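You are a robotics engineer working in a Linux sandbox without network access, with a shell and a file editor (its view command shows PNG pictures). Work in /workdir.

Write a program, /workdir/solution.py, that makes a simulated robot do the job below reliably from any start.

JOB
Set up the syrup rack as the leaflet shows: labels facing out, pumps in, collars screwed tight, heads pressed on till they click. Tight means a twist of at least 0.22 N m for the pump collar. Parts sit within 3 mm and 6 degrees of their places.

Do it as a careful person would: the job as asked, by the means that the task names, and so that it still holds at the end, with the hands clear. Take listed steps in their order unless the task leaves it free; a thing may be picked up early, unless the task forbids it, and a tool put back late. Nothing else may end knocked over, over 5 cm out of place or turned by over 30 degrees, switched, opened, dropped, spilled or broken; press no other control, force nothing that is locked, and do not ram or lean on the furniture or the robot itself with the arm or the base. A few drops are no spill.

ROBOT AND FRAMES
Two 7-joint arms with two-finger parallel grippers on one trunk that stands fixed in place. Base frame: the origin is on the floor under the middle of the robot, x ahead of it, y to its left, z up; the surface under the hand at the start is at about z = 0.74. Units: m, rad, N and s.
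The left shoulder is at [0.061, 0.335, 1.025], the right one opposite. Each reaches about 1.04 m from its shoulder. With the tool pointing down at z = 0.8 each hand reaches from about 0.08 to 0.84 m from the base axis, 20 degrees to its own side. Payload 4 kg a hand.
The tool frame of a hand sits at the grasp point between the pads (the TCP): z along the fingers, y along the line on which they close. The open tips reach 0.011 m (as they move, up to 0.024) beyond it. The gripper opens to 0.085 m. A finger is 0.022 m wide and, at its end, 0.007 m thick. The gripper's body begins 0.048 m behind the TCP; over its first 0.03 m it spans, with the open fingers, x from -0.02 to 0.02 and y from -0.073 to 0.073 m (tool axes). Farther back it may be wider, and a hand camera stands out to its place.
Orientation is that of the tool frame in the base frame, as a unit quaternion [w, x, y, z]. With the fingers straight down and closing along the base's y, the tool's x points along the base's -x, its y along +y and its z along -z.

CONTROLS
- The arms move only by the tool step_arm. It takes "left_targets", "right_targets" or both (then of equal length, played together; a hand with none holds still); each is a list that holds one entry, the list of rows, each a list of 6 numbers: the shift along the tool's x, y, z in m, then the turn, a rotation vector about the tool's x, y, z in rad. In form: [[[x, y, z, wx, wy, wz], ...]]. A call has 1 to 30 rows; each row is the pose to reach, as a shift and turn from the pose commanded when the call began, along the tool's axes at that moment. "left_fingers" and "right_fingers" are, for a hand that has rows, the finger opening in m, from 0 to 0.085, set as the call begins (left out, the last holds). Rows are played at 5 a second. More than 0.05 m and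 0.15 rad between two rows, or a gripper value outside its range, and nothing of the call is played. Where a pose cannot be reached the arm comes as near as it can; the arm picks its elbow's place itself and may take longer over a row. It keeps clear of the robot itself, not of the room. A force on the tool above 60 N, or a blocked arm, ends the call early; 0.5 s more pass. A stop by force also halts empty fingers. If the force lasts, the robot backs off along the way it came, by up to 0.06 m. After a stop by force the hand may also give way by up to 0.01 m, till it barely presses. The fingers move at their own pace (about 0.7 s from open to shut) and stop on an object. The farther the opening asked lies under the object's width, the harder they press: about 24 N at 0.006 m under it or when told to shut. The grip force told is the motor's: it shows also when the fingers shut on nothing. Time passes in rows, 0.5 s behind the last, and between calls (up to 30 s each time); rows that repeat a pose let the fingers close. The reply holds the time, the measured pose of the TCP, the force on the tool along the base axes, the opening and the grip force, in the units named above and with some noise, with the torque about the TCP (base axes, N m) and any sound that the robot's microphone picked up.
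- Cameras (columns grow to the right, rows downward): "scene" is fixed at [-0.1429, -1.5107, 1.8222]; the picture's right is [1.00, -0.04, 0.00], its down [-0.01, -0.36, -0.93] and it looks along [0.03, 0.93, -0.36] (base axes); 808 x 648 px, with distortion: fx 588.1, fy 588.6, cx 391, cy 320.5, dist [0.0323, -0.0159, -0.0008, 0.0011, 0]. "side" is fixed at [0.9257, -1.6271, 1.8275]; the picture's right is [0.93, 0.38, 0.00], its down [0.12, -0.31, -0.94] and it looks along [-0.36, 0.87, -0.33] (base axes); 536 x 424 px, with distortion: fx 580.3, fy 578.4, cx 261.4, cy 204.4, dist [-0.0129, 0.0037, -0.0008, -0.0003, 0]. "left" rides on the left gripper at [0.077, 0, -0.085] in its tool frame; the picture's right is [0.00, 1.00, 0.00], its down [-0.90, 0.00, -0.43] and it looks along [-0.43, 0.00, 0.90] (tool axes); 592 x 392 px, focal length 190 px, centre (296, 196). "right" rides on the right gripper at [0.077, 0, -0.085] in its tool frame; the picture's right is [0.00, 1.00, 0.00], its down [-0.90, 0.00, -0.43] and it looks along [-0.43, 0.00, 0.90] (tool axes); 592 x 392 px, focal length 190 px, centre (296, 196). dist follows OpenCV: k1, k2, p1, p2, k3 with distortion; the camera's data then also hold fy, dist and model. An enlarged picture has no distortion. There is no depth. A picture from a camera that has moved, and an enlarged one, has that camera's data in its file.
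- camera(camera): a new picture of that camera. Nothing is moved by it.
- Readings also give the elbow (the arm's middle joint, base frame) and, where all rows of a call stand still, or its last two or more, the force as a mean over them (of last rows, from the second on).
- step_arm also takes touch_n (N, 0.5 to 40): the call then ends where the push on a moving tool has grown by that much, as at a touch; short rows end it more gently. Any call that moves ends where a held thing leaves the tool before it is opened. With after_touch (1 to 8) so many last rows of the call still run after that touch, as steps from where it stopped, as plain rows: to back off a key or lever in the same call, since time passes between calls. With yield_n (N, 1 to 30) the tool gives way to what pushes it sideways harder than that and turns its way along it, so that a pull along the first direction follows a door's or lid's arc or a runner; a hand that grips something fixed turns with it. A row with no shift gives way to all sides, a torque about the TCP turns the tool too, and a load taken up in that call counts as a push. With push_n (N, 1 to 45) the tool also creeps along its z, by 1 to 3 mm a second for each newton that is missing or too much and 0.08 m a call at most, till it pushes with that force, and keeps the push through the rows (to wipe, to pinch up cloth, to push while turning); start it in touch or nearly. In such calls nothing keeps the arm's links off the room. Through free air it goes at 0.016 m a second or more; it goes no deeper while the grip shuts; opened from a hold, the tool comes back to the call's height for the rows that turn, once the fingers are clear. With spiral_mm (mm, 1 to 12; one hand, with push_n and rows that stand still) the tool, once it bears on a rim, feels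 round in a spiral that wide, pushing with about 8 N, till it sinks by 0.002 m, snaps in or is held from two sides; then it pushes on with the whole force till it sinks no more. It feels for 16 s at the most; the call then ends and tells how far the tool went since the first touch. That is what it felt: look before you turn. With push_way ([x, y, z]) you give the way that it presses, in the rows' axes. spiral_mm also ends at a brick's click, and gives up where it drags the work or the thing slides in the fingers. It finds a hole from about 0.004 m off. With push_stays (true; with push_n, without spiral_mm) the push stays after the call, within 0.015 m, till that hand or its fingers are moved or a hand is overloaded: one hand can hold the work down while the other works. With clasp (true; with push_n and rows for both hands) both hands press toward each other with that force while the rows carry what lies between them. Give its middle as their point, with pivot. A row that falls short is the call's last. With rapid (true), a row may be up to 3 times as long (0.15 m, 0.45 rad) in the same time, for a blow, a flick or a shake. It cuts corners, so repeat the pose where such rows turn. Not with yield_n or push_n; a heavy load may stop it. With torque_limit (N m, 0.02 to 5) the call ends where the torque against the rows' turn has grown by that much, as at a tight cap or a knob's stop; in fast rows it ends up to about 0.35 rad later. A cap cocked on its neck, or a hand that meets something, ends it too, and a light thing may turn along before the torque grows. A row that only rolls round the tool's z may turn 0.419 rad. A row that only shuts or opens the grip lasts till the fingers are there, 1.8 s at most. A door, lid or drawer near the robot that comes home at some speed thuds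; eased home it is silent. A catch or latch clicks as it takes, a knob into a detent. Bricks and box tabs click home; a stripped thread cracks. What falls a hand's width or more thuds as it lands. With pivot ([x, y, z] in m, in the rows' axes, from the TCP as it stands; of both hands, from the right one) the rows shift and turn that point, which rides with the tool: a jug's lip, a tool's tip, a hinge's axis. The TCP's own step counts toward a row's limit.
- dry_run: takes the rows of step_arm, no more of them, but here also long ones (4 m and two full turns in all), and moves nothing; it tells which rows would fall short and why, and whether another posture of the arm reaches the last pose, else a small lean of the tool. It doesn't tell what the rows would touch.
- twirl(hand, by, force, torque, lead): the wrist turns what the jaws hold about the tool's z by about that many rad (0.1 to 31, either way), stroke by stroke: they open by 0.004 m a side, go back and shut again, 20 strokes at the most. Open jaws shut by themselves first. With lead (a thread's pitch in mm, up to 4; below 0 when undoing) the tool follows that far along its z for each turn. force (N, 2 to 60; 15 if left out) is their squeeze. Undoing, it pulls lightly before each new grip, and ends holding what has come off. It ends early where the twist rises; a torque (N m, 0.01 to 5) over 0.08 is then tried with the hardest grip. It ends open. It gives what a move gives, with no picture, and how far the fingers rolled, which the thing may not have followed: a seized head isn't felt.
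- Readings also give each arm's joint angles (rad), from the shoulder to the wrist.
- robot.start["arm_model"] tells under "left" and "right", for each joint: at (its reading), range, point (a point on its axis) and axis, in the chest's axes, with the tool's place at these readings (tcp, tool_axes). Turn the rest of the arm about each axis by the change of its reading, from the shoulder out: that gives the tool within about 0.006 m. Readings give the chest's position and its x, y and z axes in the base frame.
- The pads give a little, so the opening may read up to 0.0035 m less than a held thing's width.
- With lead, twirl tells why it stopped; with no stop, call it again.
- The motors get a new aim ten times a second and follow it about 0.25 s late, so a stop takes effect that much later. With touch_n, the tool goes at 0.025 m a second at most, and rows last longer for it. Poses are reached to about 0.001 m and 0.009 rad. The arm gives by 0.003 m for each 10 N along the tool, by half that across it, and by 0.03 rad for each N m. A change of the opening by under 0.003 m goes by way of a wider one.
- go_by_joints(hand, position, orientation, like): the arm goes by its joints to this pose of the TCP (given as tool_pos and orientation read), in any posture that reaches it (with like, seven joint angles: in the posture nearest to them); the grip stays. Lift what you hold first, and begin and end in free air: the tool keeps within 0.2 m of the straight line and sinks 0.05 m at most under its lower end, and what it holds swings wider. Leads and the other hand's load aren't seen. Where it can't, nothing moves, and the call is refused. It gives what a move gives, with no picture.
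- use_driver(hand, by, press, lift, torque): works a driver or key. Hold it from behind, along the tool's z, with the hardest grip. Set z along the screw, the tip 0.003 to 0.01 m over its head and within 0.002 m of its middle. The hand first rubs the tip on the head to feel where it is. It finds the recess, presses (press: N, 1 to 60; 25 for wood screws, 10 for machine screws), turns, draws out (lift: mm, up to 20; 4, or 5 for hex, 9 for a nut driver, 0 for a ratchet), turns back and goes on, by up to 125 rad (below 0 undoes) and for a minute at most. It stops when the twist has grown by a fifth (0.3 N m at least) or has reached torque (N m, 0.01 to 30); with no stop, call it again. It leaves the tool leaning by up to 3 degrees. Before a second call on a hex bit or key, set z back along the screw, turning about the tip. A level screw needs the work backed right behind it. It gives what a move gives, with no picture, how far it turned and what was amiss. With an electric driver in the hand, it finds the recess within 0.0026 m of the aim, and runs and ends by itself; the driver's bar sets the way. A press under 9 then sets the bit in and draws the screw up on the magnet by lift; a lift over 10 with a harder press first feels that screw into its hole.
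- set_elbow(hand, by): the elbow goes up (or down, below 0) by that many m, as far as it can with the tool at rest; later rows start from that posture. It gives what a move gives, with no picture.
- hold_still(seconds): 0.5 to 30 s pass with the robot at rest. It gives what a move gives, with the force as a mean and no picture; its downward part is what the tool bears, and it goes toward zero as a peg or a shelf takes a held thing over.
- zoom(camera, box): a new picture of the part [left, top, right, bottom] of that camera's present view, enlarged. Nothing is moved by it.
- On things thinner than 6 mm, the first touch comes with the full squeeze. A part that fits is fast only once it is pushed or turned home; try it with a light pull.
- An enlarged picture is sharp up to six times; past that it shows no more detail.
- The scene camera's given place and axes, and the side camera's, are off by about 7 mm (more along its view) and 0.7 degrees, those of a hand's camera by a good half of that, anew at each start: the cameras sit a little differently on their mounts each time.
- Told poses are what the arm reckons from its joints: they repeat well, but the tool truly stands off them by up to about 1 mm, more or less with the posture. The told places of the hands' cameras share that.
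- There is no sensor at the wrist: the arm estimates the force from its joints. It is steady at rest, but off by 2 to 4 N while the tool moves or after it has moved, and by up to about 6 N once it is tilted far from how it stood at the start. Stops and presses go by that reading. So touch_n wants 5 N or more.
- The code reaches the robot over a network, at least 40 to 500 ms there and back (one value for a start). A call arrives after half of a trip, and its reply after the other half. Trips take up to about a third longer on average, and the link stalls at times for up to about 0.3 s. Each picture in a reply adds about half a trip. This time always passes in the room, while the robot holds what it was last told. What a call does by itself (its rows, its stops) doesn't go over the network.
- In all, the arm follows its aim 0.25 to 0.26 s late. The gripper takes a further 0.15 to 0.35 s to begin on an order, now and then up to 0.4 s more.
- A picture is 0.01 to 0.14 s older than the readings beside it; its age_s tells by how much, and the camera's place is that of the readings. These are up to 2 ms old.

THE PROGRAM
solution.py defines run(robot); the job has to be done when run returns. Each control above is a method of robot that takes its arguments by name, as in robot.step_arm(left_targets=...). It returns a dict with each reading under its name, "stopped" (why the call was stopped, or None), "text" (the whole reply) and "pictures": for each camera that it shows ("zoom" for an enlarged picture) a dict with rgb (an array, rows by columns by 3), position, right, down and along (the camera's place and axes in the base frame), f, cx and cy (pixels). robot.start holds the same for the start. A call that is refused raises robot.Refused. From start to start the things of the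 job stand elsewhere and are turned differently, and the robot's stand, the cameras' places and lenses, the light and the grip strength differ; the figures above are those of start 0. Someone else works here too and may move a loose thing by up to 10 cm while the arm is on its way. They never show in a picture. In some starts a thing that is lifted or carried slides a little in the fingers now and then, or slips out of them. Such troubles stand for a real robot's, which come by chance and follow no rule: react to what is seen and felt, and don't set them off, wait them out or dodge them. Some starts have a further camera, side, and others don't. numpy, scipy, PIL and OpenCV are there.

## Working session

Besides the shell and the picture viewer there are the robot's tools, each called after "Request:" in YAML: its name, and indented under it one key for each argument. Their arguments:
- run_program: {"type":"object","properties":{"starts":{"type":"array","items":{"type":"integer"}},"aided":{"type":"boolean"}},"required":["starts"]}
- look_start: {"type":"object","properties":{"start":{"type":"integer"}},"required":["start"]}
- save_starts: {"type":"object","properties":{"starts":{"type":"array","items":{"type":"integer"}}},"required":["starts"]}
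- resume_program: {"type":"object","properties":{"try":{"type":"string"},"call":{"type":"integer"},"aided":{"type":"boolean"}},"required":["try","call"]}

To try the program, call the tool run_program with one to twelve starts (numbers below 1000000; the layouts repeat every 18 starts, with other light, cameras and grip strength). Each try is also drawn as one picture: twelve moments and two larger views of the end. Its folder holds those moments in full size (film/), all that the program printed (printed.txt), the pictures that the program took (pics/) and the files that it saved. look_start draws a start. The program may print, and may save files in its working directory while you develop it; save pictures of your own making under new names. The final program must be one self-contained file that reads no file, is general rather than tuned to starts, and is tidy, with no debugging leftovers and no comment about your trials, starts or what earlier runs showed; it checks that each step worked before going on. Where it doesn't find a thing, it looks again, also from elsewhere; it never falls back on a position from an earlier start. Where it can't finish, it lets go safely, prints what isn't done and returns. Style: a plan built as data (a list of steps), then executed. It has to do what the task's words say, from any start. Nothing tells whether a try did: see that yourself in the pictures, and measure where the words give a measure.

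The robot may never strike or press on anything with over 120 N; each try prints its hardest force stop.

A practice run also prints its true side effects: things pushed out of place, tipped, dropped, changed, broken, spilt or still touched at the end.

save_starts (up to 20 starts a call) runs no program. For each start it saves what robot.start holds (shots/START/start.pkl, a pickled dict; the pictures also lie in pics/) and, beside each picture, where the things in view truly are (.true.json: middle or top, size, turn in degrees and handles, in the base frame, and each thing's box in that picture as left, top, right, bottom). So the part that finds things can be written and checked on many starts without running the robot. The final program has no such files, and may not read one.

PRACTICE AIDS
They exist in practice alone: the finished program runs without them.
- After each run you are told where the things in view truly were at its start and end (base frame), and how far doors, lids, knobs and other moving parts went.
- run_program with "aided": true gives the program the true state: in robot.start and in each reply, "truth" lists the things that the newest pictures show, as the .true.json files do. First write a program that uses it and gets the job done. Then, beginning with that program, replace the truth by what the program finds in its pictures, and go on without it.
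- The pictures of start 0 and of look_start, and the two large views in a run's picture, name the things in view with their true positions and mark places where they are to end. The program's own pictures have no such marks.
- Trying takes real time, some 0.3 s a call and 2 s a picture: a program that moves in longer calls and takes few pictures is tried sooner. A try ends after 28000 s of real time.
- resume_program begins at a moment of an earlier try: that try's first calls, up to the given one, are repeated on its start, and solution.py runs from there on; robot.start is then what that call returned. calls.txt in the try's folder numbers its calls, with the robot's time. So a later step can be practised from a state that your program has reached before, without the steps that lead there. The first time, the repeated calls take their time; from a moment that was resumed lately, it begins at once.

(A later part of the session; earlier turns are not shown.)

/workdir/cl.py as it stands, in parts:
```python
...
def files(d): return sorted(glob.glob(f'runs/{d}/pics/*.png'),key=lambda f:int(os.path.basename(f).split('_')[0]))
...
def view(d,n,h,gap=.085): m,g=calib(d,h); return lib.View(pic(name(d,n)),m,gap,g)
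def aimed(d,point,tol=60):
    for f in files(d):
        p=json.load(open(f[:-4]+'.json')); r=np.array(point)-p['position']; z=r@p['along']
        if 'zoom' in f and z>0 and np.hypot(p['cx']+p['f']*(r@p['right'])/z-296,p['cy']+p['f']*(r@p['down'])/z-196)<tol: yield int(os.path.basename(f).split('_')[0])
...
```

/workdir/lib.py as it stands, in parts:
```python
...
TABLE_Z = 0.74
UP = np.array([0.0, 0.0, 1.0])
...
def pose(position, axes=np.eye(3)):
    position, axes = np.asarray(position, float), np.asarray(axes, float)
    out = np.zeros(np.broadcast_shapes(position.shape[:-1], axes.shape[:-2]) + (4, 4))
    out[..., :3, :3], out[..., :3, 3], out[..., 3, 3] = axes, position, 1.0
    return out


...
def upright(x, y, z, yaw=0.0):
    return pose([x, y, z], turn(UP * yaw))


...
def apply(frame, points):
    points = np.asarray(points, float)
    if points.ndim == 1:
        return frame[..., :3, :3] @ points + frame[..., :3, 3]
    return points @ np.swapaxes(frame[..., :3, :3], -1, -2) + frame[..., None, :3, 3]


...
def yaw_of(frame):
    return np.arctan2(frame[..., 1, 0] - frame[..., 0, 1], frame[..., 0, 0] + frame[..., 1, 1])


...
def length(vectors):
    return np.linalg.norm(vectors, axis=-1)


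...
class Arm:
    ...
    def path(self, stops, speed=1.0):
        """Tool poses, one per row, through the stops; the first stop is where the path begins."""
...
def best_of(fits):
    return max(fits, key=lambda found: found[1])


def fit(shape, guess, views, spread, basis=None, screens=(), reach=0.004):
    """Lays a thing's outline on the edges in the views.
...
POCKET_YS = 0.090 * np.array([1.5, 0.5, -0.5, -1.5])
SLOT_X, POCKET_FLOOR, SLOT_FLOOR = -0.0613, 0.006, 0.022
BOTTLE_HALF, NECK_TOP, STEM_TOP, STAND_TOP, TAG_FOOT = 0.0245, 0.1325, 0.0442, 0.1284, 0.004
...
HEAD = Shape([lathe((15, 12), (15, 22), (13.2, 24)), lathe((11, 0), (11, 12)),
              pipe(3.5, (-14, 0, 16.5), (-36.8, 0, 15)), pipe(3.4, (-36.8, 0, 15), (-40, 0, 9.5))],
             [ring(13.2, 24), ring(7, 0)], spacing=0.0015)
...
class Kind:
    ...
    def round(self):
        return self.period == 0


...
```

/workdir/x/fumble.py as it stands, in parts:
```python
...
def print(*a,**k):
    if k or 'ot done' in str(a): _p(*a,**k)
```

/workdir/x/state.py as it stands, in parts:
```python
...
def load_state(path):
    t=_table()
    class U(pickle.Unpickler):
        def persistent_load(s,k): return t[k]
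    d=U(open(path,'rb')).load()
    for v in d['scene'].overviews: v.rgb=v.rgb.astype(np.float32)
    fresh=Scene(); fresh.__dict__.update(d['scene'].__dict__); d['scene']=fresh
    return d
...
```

View /workdir/v/a.png

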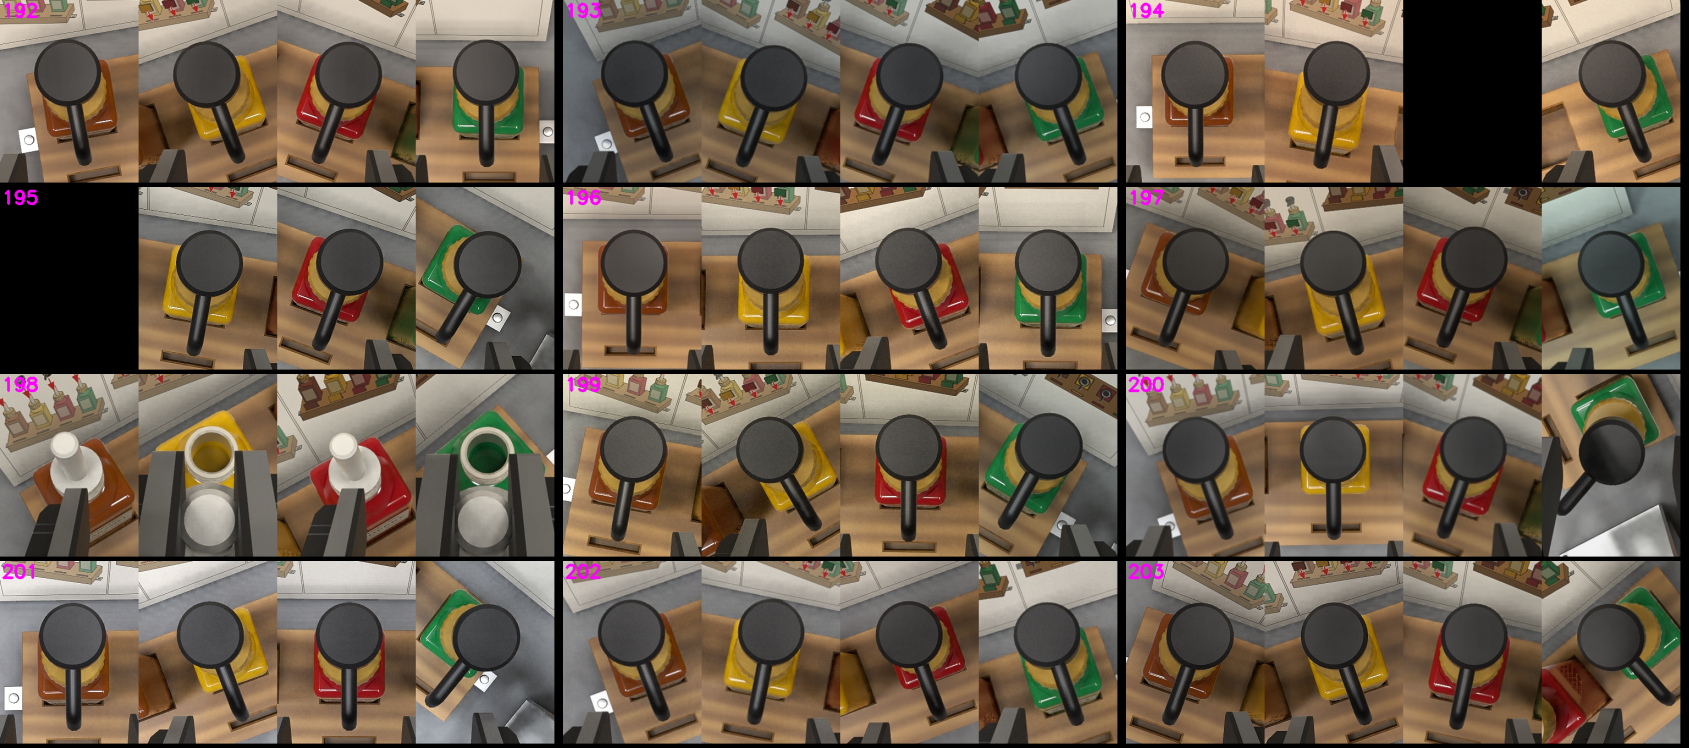

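```bash
cd /workdir; cat > endm.py <<'E'
import cl,lib,numpy as np,cv2,show,glob,os,sys
from lib import *
exec(open('x/state.py').read())
for D in sorted(glob.glob(f'runs/{sys.argv[1]}_*')):
    d=os.path.basename(D); s=int(d.split('start')[1]); rack=load_state(f'st/{s%18:02d}.pkl')['scene'].fixtures['rack'].frame
    rack=upright(.758 if rack[0,3]>.73 else .708,round(rack[1,3]/.05)*.05,TABLE_Z); row=[]
    for y in POCKET_YS:
        g=rack@pose([0,y,POCKET_FLOOR+NECK_TOP+STEM_TOP-.01]); ns=list(cl.aimed(d,apply(g,UP*.017),60))
        if not ns: row.append('none'); continue
        fr,m=best_of(fit(HEAD,g,[cl.view(d,n,h,.041)],np.array([.002,.002,.003,0,0,.06]),reach=.005) for n in ns[-2:] for h in ('left','right'))
        row.append('%.2f xy%.1f z%+.1f yaw%+.0f'%(m,length((fr-g)[:2,3])*1e3,(fr-g)[2,3]*1e3,np.degrees(yaw_of(fr))))
    print(s,' | '.join(row))
E
python3 endm.py 031
```

```text
192 0.94 xy0.9 z-0.5 yaw+1 | 0.95 xy1.8 z-0.2 yaw+0 | 0.97 xy0.8 z-6.7 yaw-0 | 0.96 xy2.1 z-0.6 yaw+0
193 0.96 xy2.5 z-2.9 yaw-0 | 0.93 xy2.8 z-2.8 yaw-0 | 0.96 xy3.6 z+1.0 yaw+0 | 0.93 xy1.1 z-0.6 yaw-0
194 0.97 xy2.0 z+0.7 yaw+0 | 0.96 xy1.0 z-0.6 yaw-0 | none | 0.95 xy1.4 z+0.1 yaw+0
195 0.95 xy2.4 z-1.6 yaw+0 | 0.95 xy4.3 z+3.6 yaw+0 | 0.97 xy0.9 z-0.4 yaw+1 | 0.96 xy3.5 z+3.9 yaw-0
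196 0.96 xy0.9 z-0.7 yaw+0 | 0.97 xy1.0 z-1.3 yaw-0 | 0.96 xy1.0 z-1.5 yaw-0 | 0.93 xy0.9 z-1.1 yaw+0
197 0.97 xy2.1 z-1.2 yaw+0 | 0.94 xy1.8 z-1.8 yaw+0 | 0.97 xy4.8 z+9.3 yaw+0 | 0.96 xy2.4 z-11.7 yaw+0
198 0.97 xy2.0 z-0.7 yaw+1 | 0.96 xy3.2 z-0.5 yaw-1 | 0.96 xy2.0 z-1.0 yaw-1 | 0.94 xy1.8 z-0.9 yaw+0
199 0.96 xy0.6 z-0.8 yaw+0 | 0.97 xy0.1 z-0.8 yaw+0 | 0.95 xy0.8 z-0.6 yaw+1 | 0.96 xy1.4 z-0.7 yaw+0
200 0.94 xy1.1 z-0.4 yaw-0 | 0.96 xy0.2 z-0.7 yaw-0 | 0.96 xy1.0 z-0.8 yaw+0 | 0.87 xy2.0 z-1.7 yaw-1
201 0.96 xy4.5 z-14.8 yaw+0 | 0.96 xy0.9 z-0.6 yaw+0 | 0.98 xy1.9 z-0.4 yaw+0 | 0.95 xy2.1 z+14.8 yaw-0
202 0.97 xy2.4 z-1.1 yaw+0 | 0.93 xy1.6 z-3.4 yaw+0 | 0.97 xy3.0 z+0.8 yaw-0 | 0.97 xy1.9 z-3.1 yaw+1
203 0.97 xy0.7 z+0.7 yaw-0 | 0.95 xy1.2 z+0.7 yaw+1 | 0.94 xy0.3 z-0.9 yaw+0 | 0.94 xy1.2 z-0.9 yaw+1
```

```bash
cd /workdir; python3 - <<'E'
s=open('endm.py').read()
s=s.replace("for h in ('left','right'))","for h in [hand(d,n)])").replace("for D in","def hand(d,n): return [f[:-4].split('_')[-1] for f in cl.files(d) if 'zoom' not in f and int(os.path.basename(f).split('_')[0])<n][-1]\nfor D in").replace("ns[-2:]","ns[-1:]")
open('endm.py','w').write(s)
E
python3 endm.py 031
```

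```text
192 0.94 xy0.9 z-0.5 yaw+1 | 0.95 xy1.8 z-0.2 yaw+0 | 0.97 xy3.0 z-0.4 yaw+0 | 0.96 xy2.1 z-0.6 yaw+0
193 0.96 xy0.5 z-0.9 yaw+0 | 0.93 xy0.6 z-1.0 yaw+0 | 0.95 xy1.5 z-0.8 yaw-0 | 0.93 xy1.1 z-0.6 yaw-0
194 0.97 xy2.0 z+0.7 yaw+0 | 0.96 xy1.0 z-0.6 yaw-0 | none | 0.95 xy1.4 z+0.1 yaw+0
195 0.95 xy2.4 z-1.6 yaw+0 | 0.94 xy2.2 z-0.7 yaw+0 | 0.97 xy0.9 z-0.4 yaw+1 | 0.96 xy0.7 z-0.7 yaw-1
196 0.96 xy0.9 z-0.7 yaw+0 | 0.97 xy1.0 z-1.3 yaw-0 | 0.96 xy1.0 z-1.5 yaw-0 | 0.93 xy0.9 z-1.1 yaw+0
197 0.97 xy2.1 z-1.2 yaw+0 | 0.94 xy1.8 z-1.8 yaw+0 | 0.96 xy1.0 z-1.4 yaw+1 | 0.96 xy1.3 z-0.9 yaw+0
198 0.97 xy2.0 z-0.7 yaw+1 | 0.96 xy3.2 z-0.5 yaw-1 | 0.96 xy2.0 z-1.0 yaw-1 | 0.94 xy1.8 z-0.9 yaw+0
199 0.96 xy0.6 z-0.8 yaw+0 | 0.97 xy0.1 z-0.8 yaw+0 | 0.95 xy0.8 z-0.6 yaw+1 | 0.96 xy1.4 z-0.7 yaw+0
200 0.94 xy1.1 z-0.4 yaw-0 | 0.96 xy0.2 z-0.7 yaw-0 | 0.96 xy1.0 z-0.8 yaw+0 | 0.87 xy2.0 z-1.7 yaw-1
201 0.96 xy0.7 z-0.7 yaw-0 | 0.96 xy0.9 z-0.6 yaw+0 | 0.98 xy1.9 z-0.4 yaw+0 | 0.95 xy0.8 z-0.2 yaw-0
202 0.97 xy2.4 z-1.1 yaw+0 | 0.92 xy2.4 z-1.2 yaw-0 | 0.97 xy2.5 z-1.3 yaw-0 | 0.96 xy2.9 z-1.1 yaw+0
203 0.97 xy0.7 z+0.7 yaw-0 | 0.95 xy1.2 z+0.7 yaw+1 | 0.94 xy0.3 z-0.9 yaw+0 | 0.94 xy1.2 z-0.9 yaw+1
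```

```bash
cd /workdir; cmp solution.py sol_031.py && echo same; sed -n 1,32p solution.py; grep -n "#" solution.py | cut -c1-150; grep -n "open(\|pickle\|imread\|imwrite\|truth\|sleep" solution.py; grep -n "print(" solution.py
```

```text
same
"""Sets up the syrup rack as its leaflet shows: bottles, pump stems, collars, heads, tags.

The rack stands at the edge of the arms' reach, so parts are taken with a leaning hand whose
camera looks down on them. Each part is measured before it is gripped, in the fingers, and in
its place.
"""
from contextlib import contextmanager, suppress
from dataclasses import dataclass, replace
from functools import cache, cached_property
from itertools import cycle, groupby, product

import cv2
import numpy as np
from scipy.spatial import ConvexHull, Delaunay
from scipy.spatial.transform import Rotation

TABLE_Z = 0.74
UP = np.array([0.0, 0.0, 1.0])
OPEN, PAD = 0.085, 0.011        # widest opening; half a finger's width


# ---------------------------------------------------------------------------- poses

def turn(vector):
    vector = np.asarray(vector, float)
    return Rotation.from_rotvec(vector.reshape(-1, 3)).as_matrix().reshape(vector.shape + (3,))


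def turn_of(matrix):
    return Rotation.from_matrix(matrix).as_rotvec()


19:OPEN, PAD = 0.085, 0.011        # widest opening; half a finger's width
22:# ---------------------------------------------------------------------------- poses
102:# ---------------------------------------------------------------------------- arms
293:# ---------------------------------------------------------------------------- cameras
298:# Straight edges of the open gripper's outline, for the finger at +y (tool frame, mm).
430:# ---------------------------------------------------------------------------- shapes
653:TAG_PLAY = 0.28             # a tag can tip over this far in the holder
683:# Room left for the leaflet and the wall behind the rack, and for whatever lies past the stem stand.
691:ROOM_TO_LEAN = Shape([lathe((60, 0), (60, 78))])        # over a hole of the stand
700:    width: float            # between the pads
701:    grip_height: float      # where the pads meet its axis
702:    grip_floor: float       # the fingers stay above this
703:    overreach: float        # where it has fallen over, the fingers reach this far past its axis at most
704:    leans: tuple            # of the hand, in degrees, the best first
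705:    sway: float             # in a tight spot the hand may also lean sideways by this many degrees
706:    lift: float             # straight up by this much, it is clear of what it stood in
707:    depth: float            # it goes this far into or onto its seat before it bears
708:    period: float           # its outline repeats after this turn; 0 if it is round
709:    match: float            # at least this share of its outline shows
710:    falls: tuple            # the ways that may be down once it has fallen
745:    label_votes: np.ndarray = None      # of a bottle, for each side from its front on
746:    turns: float = 0.0                  # of a collar, how far it has been screwed on
789:# ---------------------------------------------------------------------------- finding things
931:# ---------------------------------------------------------------------------- finding what has fallen
1063:# ---------------------------------------------------------------------------- planning
1074:    room[(room > 0.0008) & (radii < 0.0071)] = enough       # the fingertips may come close to the table
1181:# ---------------------------------------------------------------------------- choosing grasps
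1396:        ways = ways - 0.009 * unit(ways[:, -1:])        # drawn by its middle, it would tip over
1424:# ---------------------------------------------------------------------------- the table
1429:WORKTOP = np.array([[-0.45, -0.6], [0.27, 0.52]])       # corners of the space around the rack that is searched
1437:        self.seated = {}            # part for each kind and pocket
1439:        self.last_seen = None       # place of the part that went missing last
1440:        self.upset = set()          # kinds whose missing parts may lie any way up
1442:        self.tried = []             # tool poses with which parts were approached
1608:# ---------------------------------------------------------------------------- moving, looking, carrying
1610:SLIDE = 0.013        # a part may have slid this far down in the fingers unseen
1616:            (-0.2, 0.46), (-0.42, 0.06), (0.1, -0.26)]      # from the rack
1627:    slid: float = 0.0       # the camera tells only roughly how far it has slid
1996:# ---------------------------------------------------------------------------- the job
1998:FLAVOURS = ("caramel", "banana", "cherry", "mint")      # as the leaflet shows them, from the left
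2001:STEP_TIME, JOB_TIME = 600, 2400     # no new attempts after so many seconds
2046:            print(f"{step}: {setback}")
2285:    print("Not done: " + ", ".join(map(str, undone)) if undone else "The rack is set up.")
```

Request:
run_program:
  starts: [204,205,206,207,208,209,210,211,212,213,214,215]

```text
start 204: the program ran to its end; ended at 998 s after 647 calls; force stops 0; side effects: none; picture: runs/032_start204/film.png
truly, at the start (base frame, m): caramel bottle middle [0.585, 0.41, 0.806], turned -175.0 degrees; pump stem middle [0.66, -0.115, 0.83], turned -90.0 degrees; caramel tag middle [0.535, 0.141, 0.763], turned -90.0 degrees; banana bottle middle [0.701, 0.455, 0.806], turned -53.0 degrees; pump stem middle [0.66, -0.175, 0.83], turned -90.0 degrees; banana tag middle [0.535, 0.297, 0.763], turned -90.0 degrees; cherry bottle middle [0.423, 0.257, 0.806], turned 88.0 degrees; pump stem middle [0.73, -0.115, 0.83], turned -90.0 degrees; cherry tag middle [0.535, 0.063, 0.763], turned -90.0 degrees; mint bottle middle [0.821, 0.52, 0.806], turned 110.0 degrees; pump stem middle [0.73, -0.175, 0.83], turned -90.0 degrees; mint tag middle [0.535, 0.219, 0.763], turned -90.0 degrees; pump collar middle [0.791, 0.397, 0.749], turned -134.0 degrees; pump head middle [0.578, -0.039, 0.752], turned 58.0 degrees; pump collar middle [0.49, -0.047, 0.749], turned -39.0 degrees; pump head middle [0.878, -0.146, 0.752], turned 51.0 degrees
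truly, at the end (base frame, m): caramel bottle middle [0.758, 0.285, 0.812], turned -91.0 degrees; pump stem middle [0.757, 0.106, 0.841], turned -93.0 degrees; caramel tag middle [0.698, 0.285, 0.781], turned -90.0 degrees; banana bottle middle [0.758, 0.196, 0.812], turned -90.0 degrees; pump stem middle [0.758, 0.016, 0.841], turned -93.0 degrees; banana tag middle [0.698, 0.196, 0.781], turned -90.0 degrees; cherry bottle middle [0.758, 0.105, 0.812], turned -91.0 degrees; pump stem middle [0.757, 0.286, 0.841], turned -93.0 degrees; cherry tag middle [0.698, 0.105, 0.781], turned -90.0 degrees; mint bottle middle [0.758, 0.015, 0.812], turned -91.0 degrees; pump stem middle [0.758, 0.196, 0.841], turned -90.0 degrees; mint tag middle [0.698, 0.016, 0.781], turned -90.0 degrees; pump collar middle [0.758, 0.285, 0.875], turned -153.0 degrees; pump head middle [0.743, 0.106, 0.925], turned -90.0 degrees; pump collar middle [0.758, 0.105, 0.875], turned -77.0 degrees; pump head middle [0.743, 0.015, 0.925], turned -90.0 degrees
collar of the mint syrup: the collar was not gripped
The rack is set up.

start 205: the program ran to its end; ended at 1293 s after 683 calls; force stops 0; side effects: none; picture: runs/032_start205/film.png
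truly, at the start (base frame, m): caramel bottle middle [0.404, 0.102, 0.806], turned -109.0 degrees; pump stem middle [0.66, -0.265, 0.83], turned -90.0 degrees; caramel tag middle [0.535, -0.009, 0.763], turned -90.0 degrees; banana bottle middle [0.548, 0.329, 0.806], turned 104.0 degrees; pump stem middle [0.66, -0.325, 0.83], turned -90.0 degrees; banana tag middle [0.535, 0.147, 0.763], turned -90.0 degrees; cherry bottle middle [0.61, 0.089, 0.806], turned -55.0 degrees; pump stem middle [0.73, -0.265, 0.83], turned -90.0 degrees; cherry tag middle [0.535, -0.087, 0.763], turned -90.0 degrees; mint bottle middle [0.657, 0.249, 0.806], turned 141.0 degrees; pump stem middle [0.73, -0.325, 0.83], turned -90.0 degrees; mint tag middle [0.535, 0.069, 0.763], turned -90.0 degrees; pump collar middle [0.824, 0.375, 0.749], turned -60.0 degrees; pump head middle [0.608, -0.014, 0.752], turned 57.0 degrees; pump collar middle [0.424, -0.083, 0.749], turned 99.0 degrees; pump head middle [0.39, -0.255, 0.752], turned 152.0 degrees
truly, at the end (base frame, m): caramel bottle middle [0.758, 0.135, 0.812], turned -91.0 degrees; pump stem middle [0.757, 0.136, 0.841], turned -94.0 degrees; caramel tag middle [0.698, 0.135, 0.781], turned -90.0 degrees; banana bottle middle [0.758, 0.045, 0.812], turned -91.0 degrees; pump stem middle [0.758, -0.134, 0.841], turned -91.0 degrees; banana tag middle [0.698, 0.046, 0.781], turned -90.0 degrees; cherry bottle middle [0.757, -0.044, 0.812], turned -90.0 degrees; pump stem middle [0.757, -0.044, 0.841], turned -92.0 degrees; cherry tag middle [0.698, -0.045, 0.781], turned -90.0 degrees; mint bottle middle [0.758, -0.134, 0.812], turned -89.0 degrees; pump stem middle [0.758, 0.045, 0.841], turned -92.0 degrees; mint tag middle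 [0.698, -0.135, 0.781], turned -90.0 degrees; pump collar middle [1.0, 0.534, 0.749], turned -37.0 degrees; pump head middle [0.743, -0.044, 0.925], turned -90.0 degrees; pump collar middle [0.758, 0.135, 0.875], turned 77.0 degrees; pump head middle [0.744, 0.045, 0.925], turned -90.0 degrees
bottle of the caramel syrup: the bottle is not where it was seen
collar of the caramel syrup: the collar slipped out of the fingers
collar of the caramel syrup: the collar is not where it was seen
Not done: collar of the mint syrup

start 206: the program ran to its end; ended at 1032 s after 618 calls; force stops 0; side effects: none; picture: runs/032_start206/film.png
truly, at the start (base frame, m): caramel bottle middle [0.311, -0.017, 0.806], turned -67.0 degrees; pump stem middle [0.61, -0.415, 0.83], turned -90.0 degrees; caramel tag middle [0.485, -0.159, 0.763], turned -90.0 degrees; banana bottle middle [0.707, 0.147, 0.806], turned 171.0 degrees; pump stem middle [0.61, -0.475, 0.83], turned -90.0 degrees; banana tag middle [0.485, -0.003, 0.763], turned -90.0 degrees; cherry bottle middle [0.425, 0.245, 0.806], turned 135.0 degrees; pump stem middle [0.68, -0.415, 0.83], turned -90.0 degrees; cherry tag middle [0.485, -0.237, 0.763], turned -90.0 degrees; mint bottle middle [0.621, 0.16, 0.806], turned 177.0 degrees; pump stem middle [0.68, -0.475, 0.83], turned -90.0 degrees; mint tag middle [0.485, -0.081, 0.763], turned -90.0 degrees; pump collar middle [0.808, 0.289, 0.749], turned 18.0 degrees; pump head middle [0.427, -0.31, 0.752], turned -73.0 degrees; pump collar middle [0.705, 0.335, 0.749], turned -121.0 degrees; pump head middle [0.553, -0.103, 0.752], turned 7.0 degrees
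truly, at the end (base frame, m): caramel bottle middle [0.708, -0.015, 0.812], turned -91.0 degrees; pump stem middle [0.709, -0.194, 0.841], turned -101.0 degrees; caramel tag middle [0.648, -0.015, 0.781], turned -90.0 degrees; banana bottle middle [0.708, -0.105, 0.812], turned -91.0 degrees; pump stem middle [0.707, -0.285, 0.841], turned -89.0 degrees; banana tag middle [0.648, -0.105, 0.781], turned -90.0 degrees; cherry bottle middle [0.708, -0.194, 0.812], turned -90.0 degrees; pump stem middle [0.709, -0.016, 0.841], turned -93.0 degrees; cherry tag middle [0.648, -0.195, 0.781], turned -90.0 degrees; mint bottle middle [0.708, -0.285, 0.812], turned -90.0 degrees; pump stem middle [0.708, -0.104, 0.841], turned -87.0 degrees; mint tag middle [0.648, -0.284, 0.781], turned -90.0 degrees; pump collar middle [0.708, -0.285, 0.875], turned -9.0 degrees; pump head middle [0.694, -0.016, 0.925], turned -89.0 degrees; pump collar middle [0.708, -0.194, 0.875], turned -90.0 degrees; pump head middle [0.694, -0.194, 0.925], turned -89.0 degrees
The rack is set up.

start 207: the program ran to its end; ended at 1051 s after 668 calls; force stops 0; side effects: none; picture: runs/032_start207/film.png
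truly, at the start (base frame, m): caramel bottle middle [0.642, 0.359, 0.806], turned 164.0 degrees; pump stem middle [0.66, -0.265, 0.83], turned -90.0 degrees; caramel tag middle [0.535, -0.009, 0.763], turned -90.0 degrees; banana bottle middle [0.739, 0.436, 0.806], turned -121.0 degrees; pump stem middle [0.66, -0.325, 0.83], turned -90.0 degrees; banana tag middle [0.535, 0.147, 0.763], turned -90.0 degrees; cherry bottle middle [0.723, 0.276, 0.806], turned 47.0 degrees; pump stem middle [0.73, -0.265, 0.83], turned -90.0 degrees; cherry tag middle [0.535, -0.087, 0.763], turned -90.0 degrees; mint bottle middle [0.482, 0.241, 0.806], turned 174.0 degrees; pump stem middle [0.73, -0.325, 0.83], turned -90.0 degrees; mint tag middle [0.535, 0.069, 0.763], turned -90.0 degrees; pump collar middle [0.814, 0.314, 0.749], turned 52.0 degrees; pump head middle [0.662, -0.071, 0.752], turned -10.0 degrees; pump collar middle [0.433, -0.023, 0.749], turned -24.0 degrees; pump head middle [0.628, 0.012, 0.752], turned 163.0 degrees
truly, at the end (base frame, m): caramel bottle middle [0.758, 0.135, 0.812], turned -92.0 degrees; pump stem middle [0.758, 0.135, 0.841], turned -93.0 degrees; caramel tag middle [0.698, 0.135, 0.781], turned -90.0 degrees; banana bottle middle [0.758, 0.044, 0.812], turned -90.0 degrees; pump stem middle [0.758, -0.136, 0.841], turned -88.0 degrees; banana tag middle [0.698, 0.045, 0.781], turned -90.0 degrees; cherry bottle middle [0.758, -0.045, 0.812], turned -90.0 degrees; pump stem middle [0.758, -0.045, 0.841], turned -92.0 degrees; cherry tag middle [0.698, -0.045, 0.781], turned -90.0 degrees; mint bottle middle [0.758, -0.136, 0.812], turned -90.0 degrees; pump stem middle [0.758, 0.045, 0.841], turned -91.0 degrees; mint tag middle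 [0.698, -0.135, 0.781], turned -90.0 degrees; pump collar middle [0.758, 0.135, 0.875], turned 31.0 degrees; pump head middle [0.744, -0.045, 0.925], turned -90.0 degrees; pump collar middle [0.758, -0.136, 0.875], turned -46.0 degrees; pump head middle [0.744, 0.045, 0.925], turned -90.0 degrees
head of the caramel syrup: the head is askew
The rack is set up.

start 208: the program ran to its end; ended at 1081 s after 690 calls; force stops 0; side effects: none; picture: runs/032_start208/film.png
truly, at the start (base frame, m): caramel bottle middle [0.587, 0.297, 0.806], turned 177.0 degrees; pump stem middle [0.61, -0.265, 0.83], turned -90.0 degrees; caramel tag middle [0.485, -0.009, 0.763], turned -90.0 degrees; banana bottle middle [0.689, 0.296, 0.806], turned 33.0 degrees; pump stem middle [0.61, -0.325, 0.83], turned -90.0 degrees; banana tag middle [0.485, 0.147, 0.763], turned -90.0 degrees; cherry bottle middle [0.591, 0.422, 0.806], turned -48.0 degrees; pump stem middle [0.68, -0.265, 0.83], turned -90.0 degrees; cherry tag middle [0.485, -0.087, 0.763], turned -90.0 degrees; mint bottle middle [0.435, 0.225, 0.806], turned -126.0 degrees; pump stem middle [0.68, -0.325, 0.83], turned -90.0 degrees; mint tag middle [0.485, 0.069, 0.763], turned -90.0 degrees; pump collar middle [0.773, 0.411, 0.749], turned -165.0 degrees; pump head middle [0.379, -0.1, 0.752], turned 118.0 degrees; pump collar middle [0.365, 0.133, 0.749], turned -163.0 degrees; pump head middle [0.46, -0.333, 0.752], turned 60.0 degrees
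truly, at the end (base frame, m): caramel bottle middle [0.708, 0.135, 0.812], turned -90.0 degrees; pump stem middle [0.708, 0.135, 0.841], turned -92.0 degrees; caramel tag middle [0.648, 0.135, 0.781], turned -90.0 degrees; banana bottle middle [0.708, 0.045, 0.812], turned -91.0 degrees; pump stem middle [0.708, -0.044, 0.841], turned -91.0 degrees; banana tag middle [0.648, 0.045, 0.781], turned -90.0 degrees; cherry bottle middle [0.708, -0.045, 0.812], turned -90.0 degrees; pump stem middle [0.708, 0.045, 0.841], turned -93.0 degrees; cherry tag middle [0.648, -0.045, 0.781], turned -90.0 degrees; mint bottle middle [0.708, -0.134, 0.812], turned -91.0 degrees; pump stem middle [0.708, -0.134, 0.841], turned -92.0 degrees; mint tag middle [0.648, -0.135, 0.781], turned -90.0 degrees; pump collar middle [0.708, 0.045, 0.875], turned 167.0 degrees; pump head middle [0.693, -0.134, 0.925], turned -90.0 degrees; pump collar middle [0.708, -0.134, 0.875], turned 177.0 degrees; pump head middle [0.694, -0.044, 0.925], turned -90.0 degrees
collar of the cherry syrup: the collar was not gripped
The rack is set up.

start 209: the program ran to its end; ended at 1197 s after 745 calls; force stops 0; side effects: none; picture: runs/032_start209/film.png
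truly, at the start (base frame, m): caramel bottle middle [0.59, 0.319, 0.806], turned -48.0 degrees; pump stem middle [0.61, -0.165, 0.83], turned -90.0 degrees; caramel tag middle [0.485, 0.091, 0.763], turned -90.0 degrees; banana bottle middle [0.6, 0.528, 0.806], turned 35.0 degrees; pump stem middle [0.61, -0.225, 0.83], turned -90.0 degrees; banana tag middle [0.485, 0.247, 0.763], turned -90.0 degrees; cherry bottle middle [0.714, 0.421, 0.806], turned -15.0 degrees; pump stem middle [0.68, -0.165, 0.83], turned -90.0 degrees; cherry tag middle [0.485, 0.013, 0.763], turned -90.0 degrees; mint bottle middle [0.602, 0.414, 0.806], turned -109.0 degrees; pump stem middle [0.68, -0.225, 0.83], turned -90.0 degrees; mint tag middle [0.485, 0.169, 0.763], turned -90.0 degrees; pump collar middle [0.38, 0.23, 0.749], turned -89.0 degrees; pump head middle [0.394, 0.144, 0.752], turned 93.0 degrees; pump collar middle [0.557, 0.037, 0.749], turned -169.0 degrees; pump head middle [0.377, -0.036, 0.752], turned 23.0 degrees
truly, at the end (base frame, m): caramel bottle middle [0.708, 0.236, 0.812], turned -90.0 degrees; pump stem middle [0.707, 0.145, 0.841], turned -91.0 degrees; caramel tag middle [0.648, 0.235, 0.781], turned -90.0 degrees; banana bottle middle [0.708, 0.145, 0.812], turned -90.0 degrees; pump stem middle [0.708, 0.056, 0.841], turned -91.0 degrees; banana tag middle [0.648, 0.146, 0.781], turned -90.0 degrees; cherry bottle middle [0.708, 0.055, 0.812], turned -91.0 degrees; pump stem middle [0.708, 0.236, 0.841], turned -91.0 degrees; cherry tag middle [0.648, 0.056, 0.781], turned -90.0 degrees; mint bottle middle [0.708, -0.034, 0.812], turned -90.0 degrees; pump stem middle [0.708, -0.034, 0.841], turned -91.0 degrees; mint tag middle [0.648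, -0.034, 0.781], turned -90.0 degrees; pump collar middle [0.708, -0.034, 0.875], turned -106.0 degrees; pump head middle [0.693, -0.034, 0.925], turned -91.0 degrees; pump collar middle [0.708, 0.145, 0.875], turned 176.0 degrees; pump head middle [0.694, 0.056, 0.925], turned -90.0 degrees
bottle of the cherry syrup: the bottle slipped straight down
bottle of the cherry syrup: the bottle is not where it was seen
bottle of the cherry syrup: the bottle is not where it was seen
bottle of the cherry syrup: the bottle is not where it was seen
bottle of the cherry syrup: the bottle is not where it was seen
bottle of the cherry syrup: the bottle was not gripped
bottle of the mint syrup: the bottle slipped straight down
The rack is set up.

start 210: the program ran to its end; ended at 1086 s after 656 calls; force stops 0; side effects: none; picture: runs/032_start210/film.png
truly, at the start (base frame, m): caramel bottle middle [0.537, 0.279, 0.806], turned 66.0 degrees; pump stem middle [0.61, -0.215, 0.83], turned -90.0 degrees; caramel tag middle [0.485, 0.041, 0.763], turned -90.0 degrees; banana bottle middle [0.703, 0.328, 0.806], turned -137.0 degrees; pump stem middle [0.61, -0.275, 0.83], turned -90.0 degrees; banana tag middle [0.485, 0.197, 0.763], turned -90.0 degrees; cherry bottle middle [0.486, 0.401, 0.806], turned -153.0 degrees; pump stem middle [0.68, -0.215, 0.83], turned -90.0 degrees; cherry tag middle [0.485, -0.037, 0.763], turned -90.0 degrees; mint bottle middle [0.718, 0.465, 0.806], turned -150.0 degrees; pump stem middle [0.68, -0.275, 0.83], turned -90.0 degrees; mint tag middle [0.485, 0.119, 0.763], turned -90.0 degrees; pump collar middle [0.331, 0.233, 0.749], turned -4.0 degrees; pump head middle [0.429, -0.147, 0.752], turned -61.0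 degrees; pump collar middle [0.555, -0.131, 0.749], turned 70.0 degrees; pump head middle [0.525, -0.263, 0.752], turned -116.0 degrees
truly, at the end (base frame, m): caramel bottle middle [0.708, 0.185, 0.812], turned -91.0 degrees; pump stem middle [0.708, 0.186, 0.841], turned -91.0 degrees; caramel tag middle [0.648, 0.185, 0.781], turned -90.0 degrees; banana bottle middle [0.708, 0.095, 0.812], turned -91.0 degrees; pump stem middle [0.707, 0.005, 0.841], turned -93.0 degrees; banana tag middle [0.648, 0.095, 0.781], turned -90.0 degrees; cherry bottle middle [0.708, 0.005, 0.812], turned -91.0 degrees; pump stem middle [0.708, 0.095, 0.841], turned -86.0 degrees; cherry tag middle [0.648, 0.005, 0.781], turned -90.0 degrees; mint bottle middle [0.707, -0.086, 0.812], turned -90.0 degrees; pump stem middle [0.707, -0.085, 0.841], turned -90.0 degrees; mint tag middle [0.648, -0.085, 0.781], turned -90.0 degrees; pump collar middle [0.707, -0.086, 0.875], turned -38.0 degrees; pump head middle [0.694, 0.095, 0.925], turned -89.0 degrees; pump collar middle [0.708, 0.185, 0.875], turned 55.0 degrees; pump head middle [0.694, 0.186, 0.925], turned -90.0 degrees
The rack is set up.

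start 211: the program ran to its end; ended at 1011 s after 646 calls; force stops 0; side effects: none; picture: runs/032_start211/film.png
truly, at the start (base frame, m): caramel bottle middle [0.514, 0.304, 0.806], turned 74.0 degrees; pump stem middle [0.66, -0.265, 0.83], turned -90.0 degrees; caramel tag middle [0.535, -0.009, 0.763], turned -90.0 degrees; banana bottle middle [0.709, 0.329, 0.806], turned 70.0 degrees; pump stem middle [0.66, -0.325, 0.83], turned -90.0 degrees; banana tag middle [0.535, 0.147, 0.763], turned -90.0 degrees; cherry bottle middle [0.522, 0.433, 0.806], turned 154.0 degrees; pump stem middle [0.73, -0.265, 0.83], turned -90.0 degrees; cherry tag middle [0.535, -0.087, 0.763], turned -90.0 degrees; mint bottle middle [0.611, 0.234, 0.806], turned 81.0 degrees; pump stem middle [0.73, -0.325, 0.83], turned -90.0 degrees; mint tag middle [0.535, 0.069, 0.763], turned -90.0 degrees; pump collar middle [0.619, 0.056, 0.749], turned 167.0 degrees; pump head middle [0.609, -0.03, 0.752], turned 21.0 degrees; pump collar middle [0.842, 0.266, 0.749], turned -40.0 degrees; pump head middle [0.452, -0.075, 0.752], turned -23.0 degrees
truly, at the end (base frame, m): caramel bottle middle [0.758, 0.135, 0.812], turned -91.0 degrees; pump stem middle [0.758, 0.135, 0.841], turned -84.0 degrees; caramel tag middle [0.698, 0.135, 0.781], turned -90.0 degrees; banana bottle middle [0.758, 0.045, 0.812], turned -91.0 degrees; pump stem middle [0.758, -0.135, 0.841], turned -91.0 degrees; banana tag middle [0.698, 0.045, 0.781], turned -90.0 degrees; cherry bottle middle [0.758, -0.044, 0.812], turned -91.0 degrees; pump stem middle [0.758, -0.044, 0.841], turned -93.0 degrees; cherry tag middle [0.698, -0.044, 0.781], turned -90.0 degrees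; mint bottle middle [0.758, -0.134, 0.812], turned -91.0 degrees; pump stem middle [0.758, 0.046, 0.841], turned -90.0 degrees; mint tag middle [0.698, -0.135, 0.781], turned -90.0 degrees; pump collar middle [0.758, -0.044, 0.875], turned 151.0 degrees; pump head middle [0.744, -0.135, 0.925], turned -91.0 degrees; pump collar middle [0.758, 0.135, 0.875], turned -57.0 degrees; pump head middle [0.743, -0.045, 0.925], turned -90.0 degrees
bottle of the mint syrup: left hand out of reach, approached as far as the arm can
The rack is set up.

start 212: the program ran to its end; ended at 1070 s after 631 calls; force stops 0; side effects: none; picture: runs/032_start212/film.png
truly, at the start (base frame, m): caramel bottle middle [0.636, 0.383, 0.806], turned -128.0 degrees; pump stem middle [0.66, -0.215, 0.83], turned -90.0 degrees; caramel tag middle [0.535, 0.041, 0.763], turned -90.0 degrees; banana bottle middle [0.598, 0.199, 0.806], turned 121.0 degrees; pump stem middle [0.66, -0.275, 0.83], turned -90.0 degrees; banana tag middle [0.535, 0.197, 0.763], turned -90.0 degrees; cherry bottle middle [0.769, 0.542, 0.806], turned -120.0 degrees; pump stem middle [0.73, -0.215, 0.83], turned -90.0 degrees; cherry tag middle [0.535, -0.037, 0.763], turned -90.0 degrees; mint bottle middle [0.629, 0.108, 0.806], turned -42.0 degrees; pump stem middle [0.73, -0.275, 0.83], turned -90.0 degrees; mint tag middle [0.535, 0.119, 0.763], turned -90.0 degrees; pump collar middle [0.878, 0.33, 0.749], turned -160.0 degrees; pump head middle [0.6, -0.251, 0.752], turned -4.0 degrees; pump collar middle [0.429, 0.1, 0.749], turned 105.0 degrees; pump head middle [0.611, 0.013, 0.752], turned -121.0 degrees
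truly, at the end (base frame, m): caramel bottle middle [0.757, 0.185, 0.812], turned -90.0 degrees; pump stem middle [0.758, 0.185, 0.841], turned -90.0 degrees; caramel tag middle [0.698, 0.185, 0.781], turned -90.0 degrees; banana bottle middle [0.758, 0.095, 0.812], turned -90.0 degrees; pump stem middle [0.757, 0.006, 0.841], turned -92.0 degrees; banana tag middle [0.698, 0.096, 0.781], turned -90.0 degrees; cherry bottle middle [0.758, 0.005, 0.812], turned -90.0 degrees; pump stem middle [0.758, 0.095, 0.841], turned -81.0 degrees; cherry tag middle [0.698, 0.005, 0.781], turned -90.0 degrees; mint bottle middle [0.758, -0.085, 0.812], turned -89.0 degrees; pump stem middle [0.757, -0.085, 0.841], turned -89.0 degrees; mint tag middle [0.698, -0.085, 0.781], turned -90.0 degrees; pump collar middle [0.757, 0.185, 0.875], turned -156.0 degrees; pump head middle [0.743, -0.085, 0.926], turned -90.0 degrees; pump collar middle [0.758, 0.005, 0.875], turned 96.0 degrees; pump head middle [0.744, 0.185, 0.925], turned -90.0 degrees
collar of the caramel syrup: the collar was not gripped
head of the mint syrup: the head is askew
The rack is set up.

start 213: the program ran to its end; ended at 1364 s after 697 calls; force stops 0; side effects: none; picture: runs/032_start213/film.png
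truly, at the start (base frame, m): caramel bottle middle [0.674, 0.333, 0.806], turned 87.0 degrees; pump stem middle [0.61, -0.215, 0.83], turned -90.0 degrees; caramel tag middle [0.485, 0.041, 0.763], turned -90.0 degrees; banana bottle middle [0.58, 0.376, 0.806], turned -29.0 degrees; pump stem middle [0.61, -0.275, 0.83], turned -90.0 degrees; banana tag middle [0.485, 0.197, 0.763], turned -90.0 degrees; cherry bottle middle [0.578, 0.473, 0.806], turned 2.0 degrees; pump stem middle [0.68, -0.215, 0.83], turned -90.0 degrees; cherry tag middle [0.485, -0.037, 0.763], turned -90.0 degrees; mint bottle middle [0.461, 0.458, 0.806], turned -78.0 degrees; pump stem middle [0.68, -0.275, 0.83], turned -90.0 degrees; mint tag middle [0.485, 0.119, 0.763], turned -90.0 degrees; pump collar middle [0.56, 0.166, 0.749], turned 79.0 degrees; pump head middle [0.554, -0.168, 0.752], turned 158.0 degrees; pump collar middle [0.353, 0.205, 0.749], turned 95.0 degrees; pump head middle [0.484, -0.143, 0.752], turned 150.0 degrees
truly, at the end (base frame, m): caramel bottle middle [0.707, 0.185, 0.812], turned -90.0 degrees; pump stem middle [0.707, 0.185, 0.841], turned -90.0 degrees; caramel tag middle [0.648, 0.186, 0.781], turned -90.0 degrees; banana bottle middle [0.708, 0.096, 0.812], turned -91.0 degrees; pump stem middle [0.708, 0.005, 0.841], turned -92.0 degrees; banana tag middle [0.648, 0.095, 0.781], turned -90.0 degrees; cherry bottle middle [0.708, 0.005, 0.812], turned -91.0 degrees; pump stem middle [0.708, 0.096, 0.841], turned -97.0 degrees; cherry tag middle [0.648, 0.006, 0.781], turned -90.0 degrees; mint bottle middle [0.708, -0.085, 0.812], turned -91.0 degrees; pump stem middle [0.708, -0.085, 0.841], turned -92.0 degrees; mint tag middle [0.648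, -0.085, 0.781], turned -90.0 degrees; pump collar middle [0.708, 0.096, 0.875], turned 78.0 degrees; pump head middle [0.694, 0.005, 0.925], turned -89.0 degrees; pump collar middle [0.708, -0.085, 0.875], turned 53.0 degrees; pump head middle [0.693, 0.185, 0.925], turned -90.0 degrees
bottle of the cherry syrup: the bottle slipped out of the fingers
bottle of the mint syrup: the bottle slipped straight down
bottle of the mint syrup: the bottle is not where it was seen
The rack is set up.

start 214: the program ran to its end; ended at 981 s after 625 calls; force stops 0; side effects: none; picture: runs/032_start214/film.png
truly, at the start (base frame, m): caramel bottle middle [0.456, 0.118, 0.806], turned 114.0 degrees; pump stem middle [0.66, -0.265, 0.83], turned -90.0 degrees; caramel tag middle [0.535, -0.009, 0.763], turned -90.0 degrees; banana bottle middle [0.44, 0.226, 0.806], turned 49.0 degrees; pump stem middle [0.66, -0.325, 0.83], turned -90.0 degrees; banana tag middle [0.535, 0.147, 0.763], turned -90.0 degrees; cherry bottle middle [0.675, 0.35, 0.806], turned 36.0 degrees; pump stem middle [0.73, -0.265, 0.83], turned -90.0 degrees; cherry tag middle [0.535, -0.087, 0.763], turned -90.0 degrees; mint bottle middle [0.846, 0.47, 0.806], turned -80.0 degrees; pump stem middle [0.73, -0.325, 0.83], turned -90.0 degrees; mint tag middle [0.535, 0.069, 0.763], turned -90.0 degrees; pump collar middle [0.701, 0.269, 0.749], turned -24.0 degrees; pump head middle [0.592, 0.218, 0.752], turned 11.0 degrees; pump collar middle [0.616, -0.043, 0.749], turned 128.0 degrees; pump head middle [0.464, -0.164, 0.752], turned 20.0 degrees
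truly, at the end (base frame, m): caramel bottle middle [0.758, 0.135, 0.812], turned -91.0 degrees; pump stem middle [0.757, 0.135, 0.841], turned -91.0 degrees; caramel tag middle [0.698, 0.136, 0.781], turned -90.0 degrees; banana bottle middle [0.758, 0.045, 0.812], turned -91.0 degrees; pump stem middle [0.758, -0.135, 0.841], turned -92.0 degrees; banana tag middle [0.698, 0.046, 0.781], turned -90.0 degrees; cherry bottle middle [0.758, -0.044, 0.812], turned -91.0 degrees; pump stem middle [0.758, -0.044, 0.841], turned -94.0 degrees; cherry tag middle [0.698, -0.044, 0.781], turned -90.0 degrees; mint bottle middle [0.758, -0.135, 0.812], turned -91.0 degrees; pump stem middle [0.758, 0.046, 0.841], turned -93.0 degrees; mint tag middle [0.698, -0.135, 0.781], turned -90.0 degrees; pump collar middle [0.758, 0.045, 0.875], turned -45.0 degrees; pump head middle [0.744, -0.044, 0.925], turned -90.0 degrees; pump collar middle [0.758, 0.135, 0.875], turned 109.0 degrees; pump head middle [0.744, -0.135, 0.925], turned -90.0 degrees
The rack is set up.

start 215: the program ran to its end; ended at 1388 s after 728 calls; force stops 0; side effects: none; picture: runs/032_start215/film.png
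truly, at the start (base frame, m): caramel bottle middle [0.64, 0.303, 0.806], turned -46.0 degrees; pump stem middle [0.61, -0.215, 0.83], turned -90.0 degrees; caramel tag middle [0.485, 0.041, 0.763], turned -90.0 degrees; banana bottle middle [0.386, 0.405, 0.806], turned -18.0 degrees; pump stem middle [0.61, -0.275, 0.83], turned -90.0 degrees; banana tag middle [0.485, 0.197, 0.763], turned -90.0 degrees; cherry bottle middle [0.805, 0.383, 0.806], turned -167.0 degrees; pump stem middle [0.68, -0.215, 0.83], turned -90.0 degrees; cherry tag middle [0.485, -0.037, 0.763], turned -90.0 degrees; mint bottle middle [0.483, 0.461, 0.806], turned -76.0 degrees; pump stem middle [0.68, -0.275, 0.83], turned -90.0 degrees; mint tag middle [0.485, 0.119, 0.763], turned -90.0 degrees; pump collar middle [0.566, 0.204, 0.749], turned -116.0 degrees; pump head middle [0.494, -0.353, 0.752], turned -91.0 degrees; pump collar middle [0.402, -0.028, 0.749], turned -104.0 degrees; pump head middle [0.56, -0.051, 0.752], turned 13.0 degrees
truly, at the end (base frame, m): caramel bottle middle [0.708, 0.185, 0.812], turned -91.0 degrees; pump stem middle [0.708, 0.186, 0.841], turned -91.0 degrees; caramel tag middle [0.648, 0.186, 0.781], turned -90.0 degrees; banana bottle middle [0.708, 0.095, 0.812], turned -88.0 degrees; pump stem middle [0.707, 0.005, 0.841], turned -100.0 degrees; banana tag middle [0.648, 0.096, 0.781], turned -90.0 degrees; cherry bottle middle [0.708, 0.006, 0.812], turned -90.0 degrees; pump stem middle [0.708, 0.096, 0.841], turned -83.0 degrees; cherry tag middle [0.648, 0.005, 0.781], turned -90.0 degrees; mint bottle middle [0.708, -0.084, 0.812], turned -91.0 degrees; pump stem middle [0.707, -0.085, 0.841], turned -91.0 degrees; mint tag middle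 [0.648, -0.084, 0.781], turned -90.0 degrees; pump collar middle [0.708, 0.095, 0.875], turned -128.0 degrees; pump head middle [0.693, 0.096, 0.926], turned -90.0 degrees; pump collar middle [0.708, -0.084, 0.875], turned -109.0 degrees; pump head middle [0.693, -0.085, 0.926], turned -91.0 degrees
head of the caramel syrup: the head is not where it was seen
head of the banana syrup: the head is askew
The rack is set up.
```

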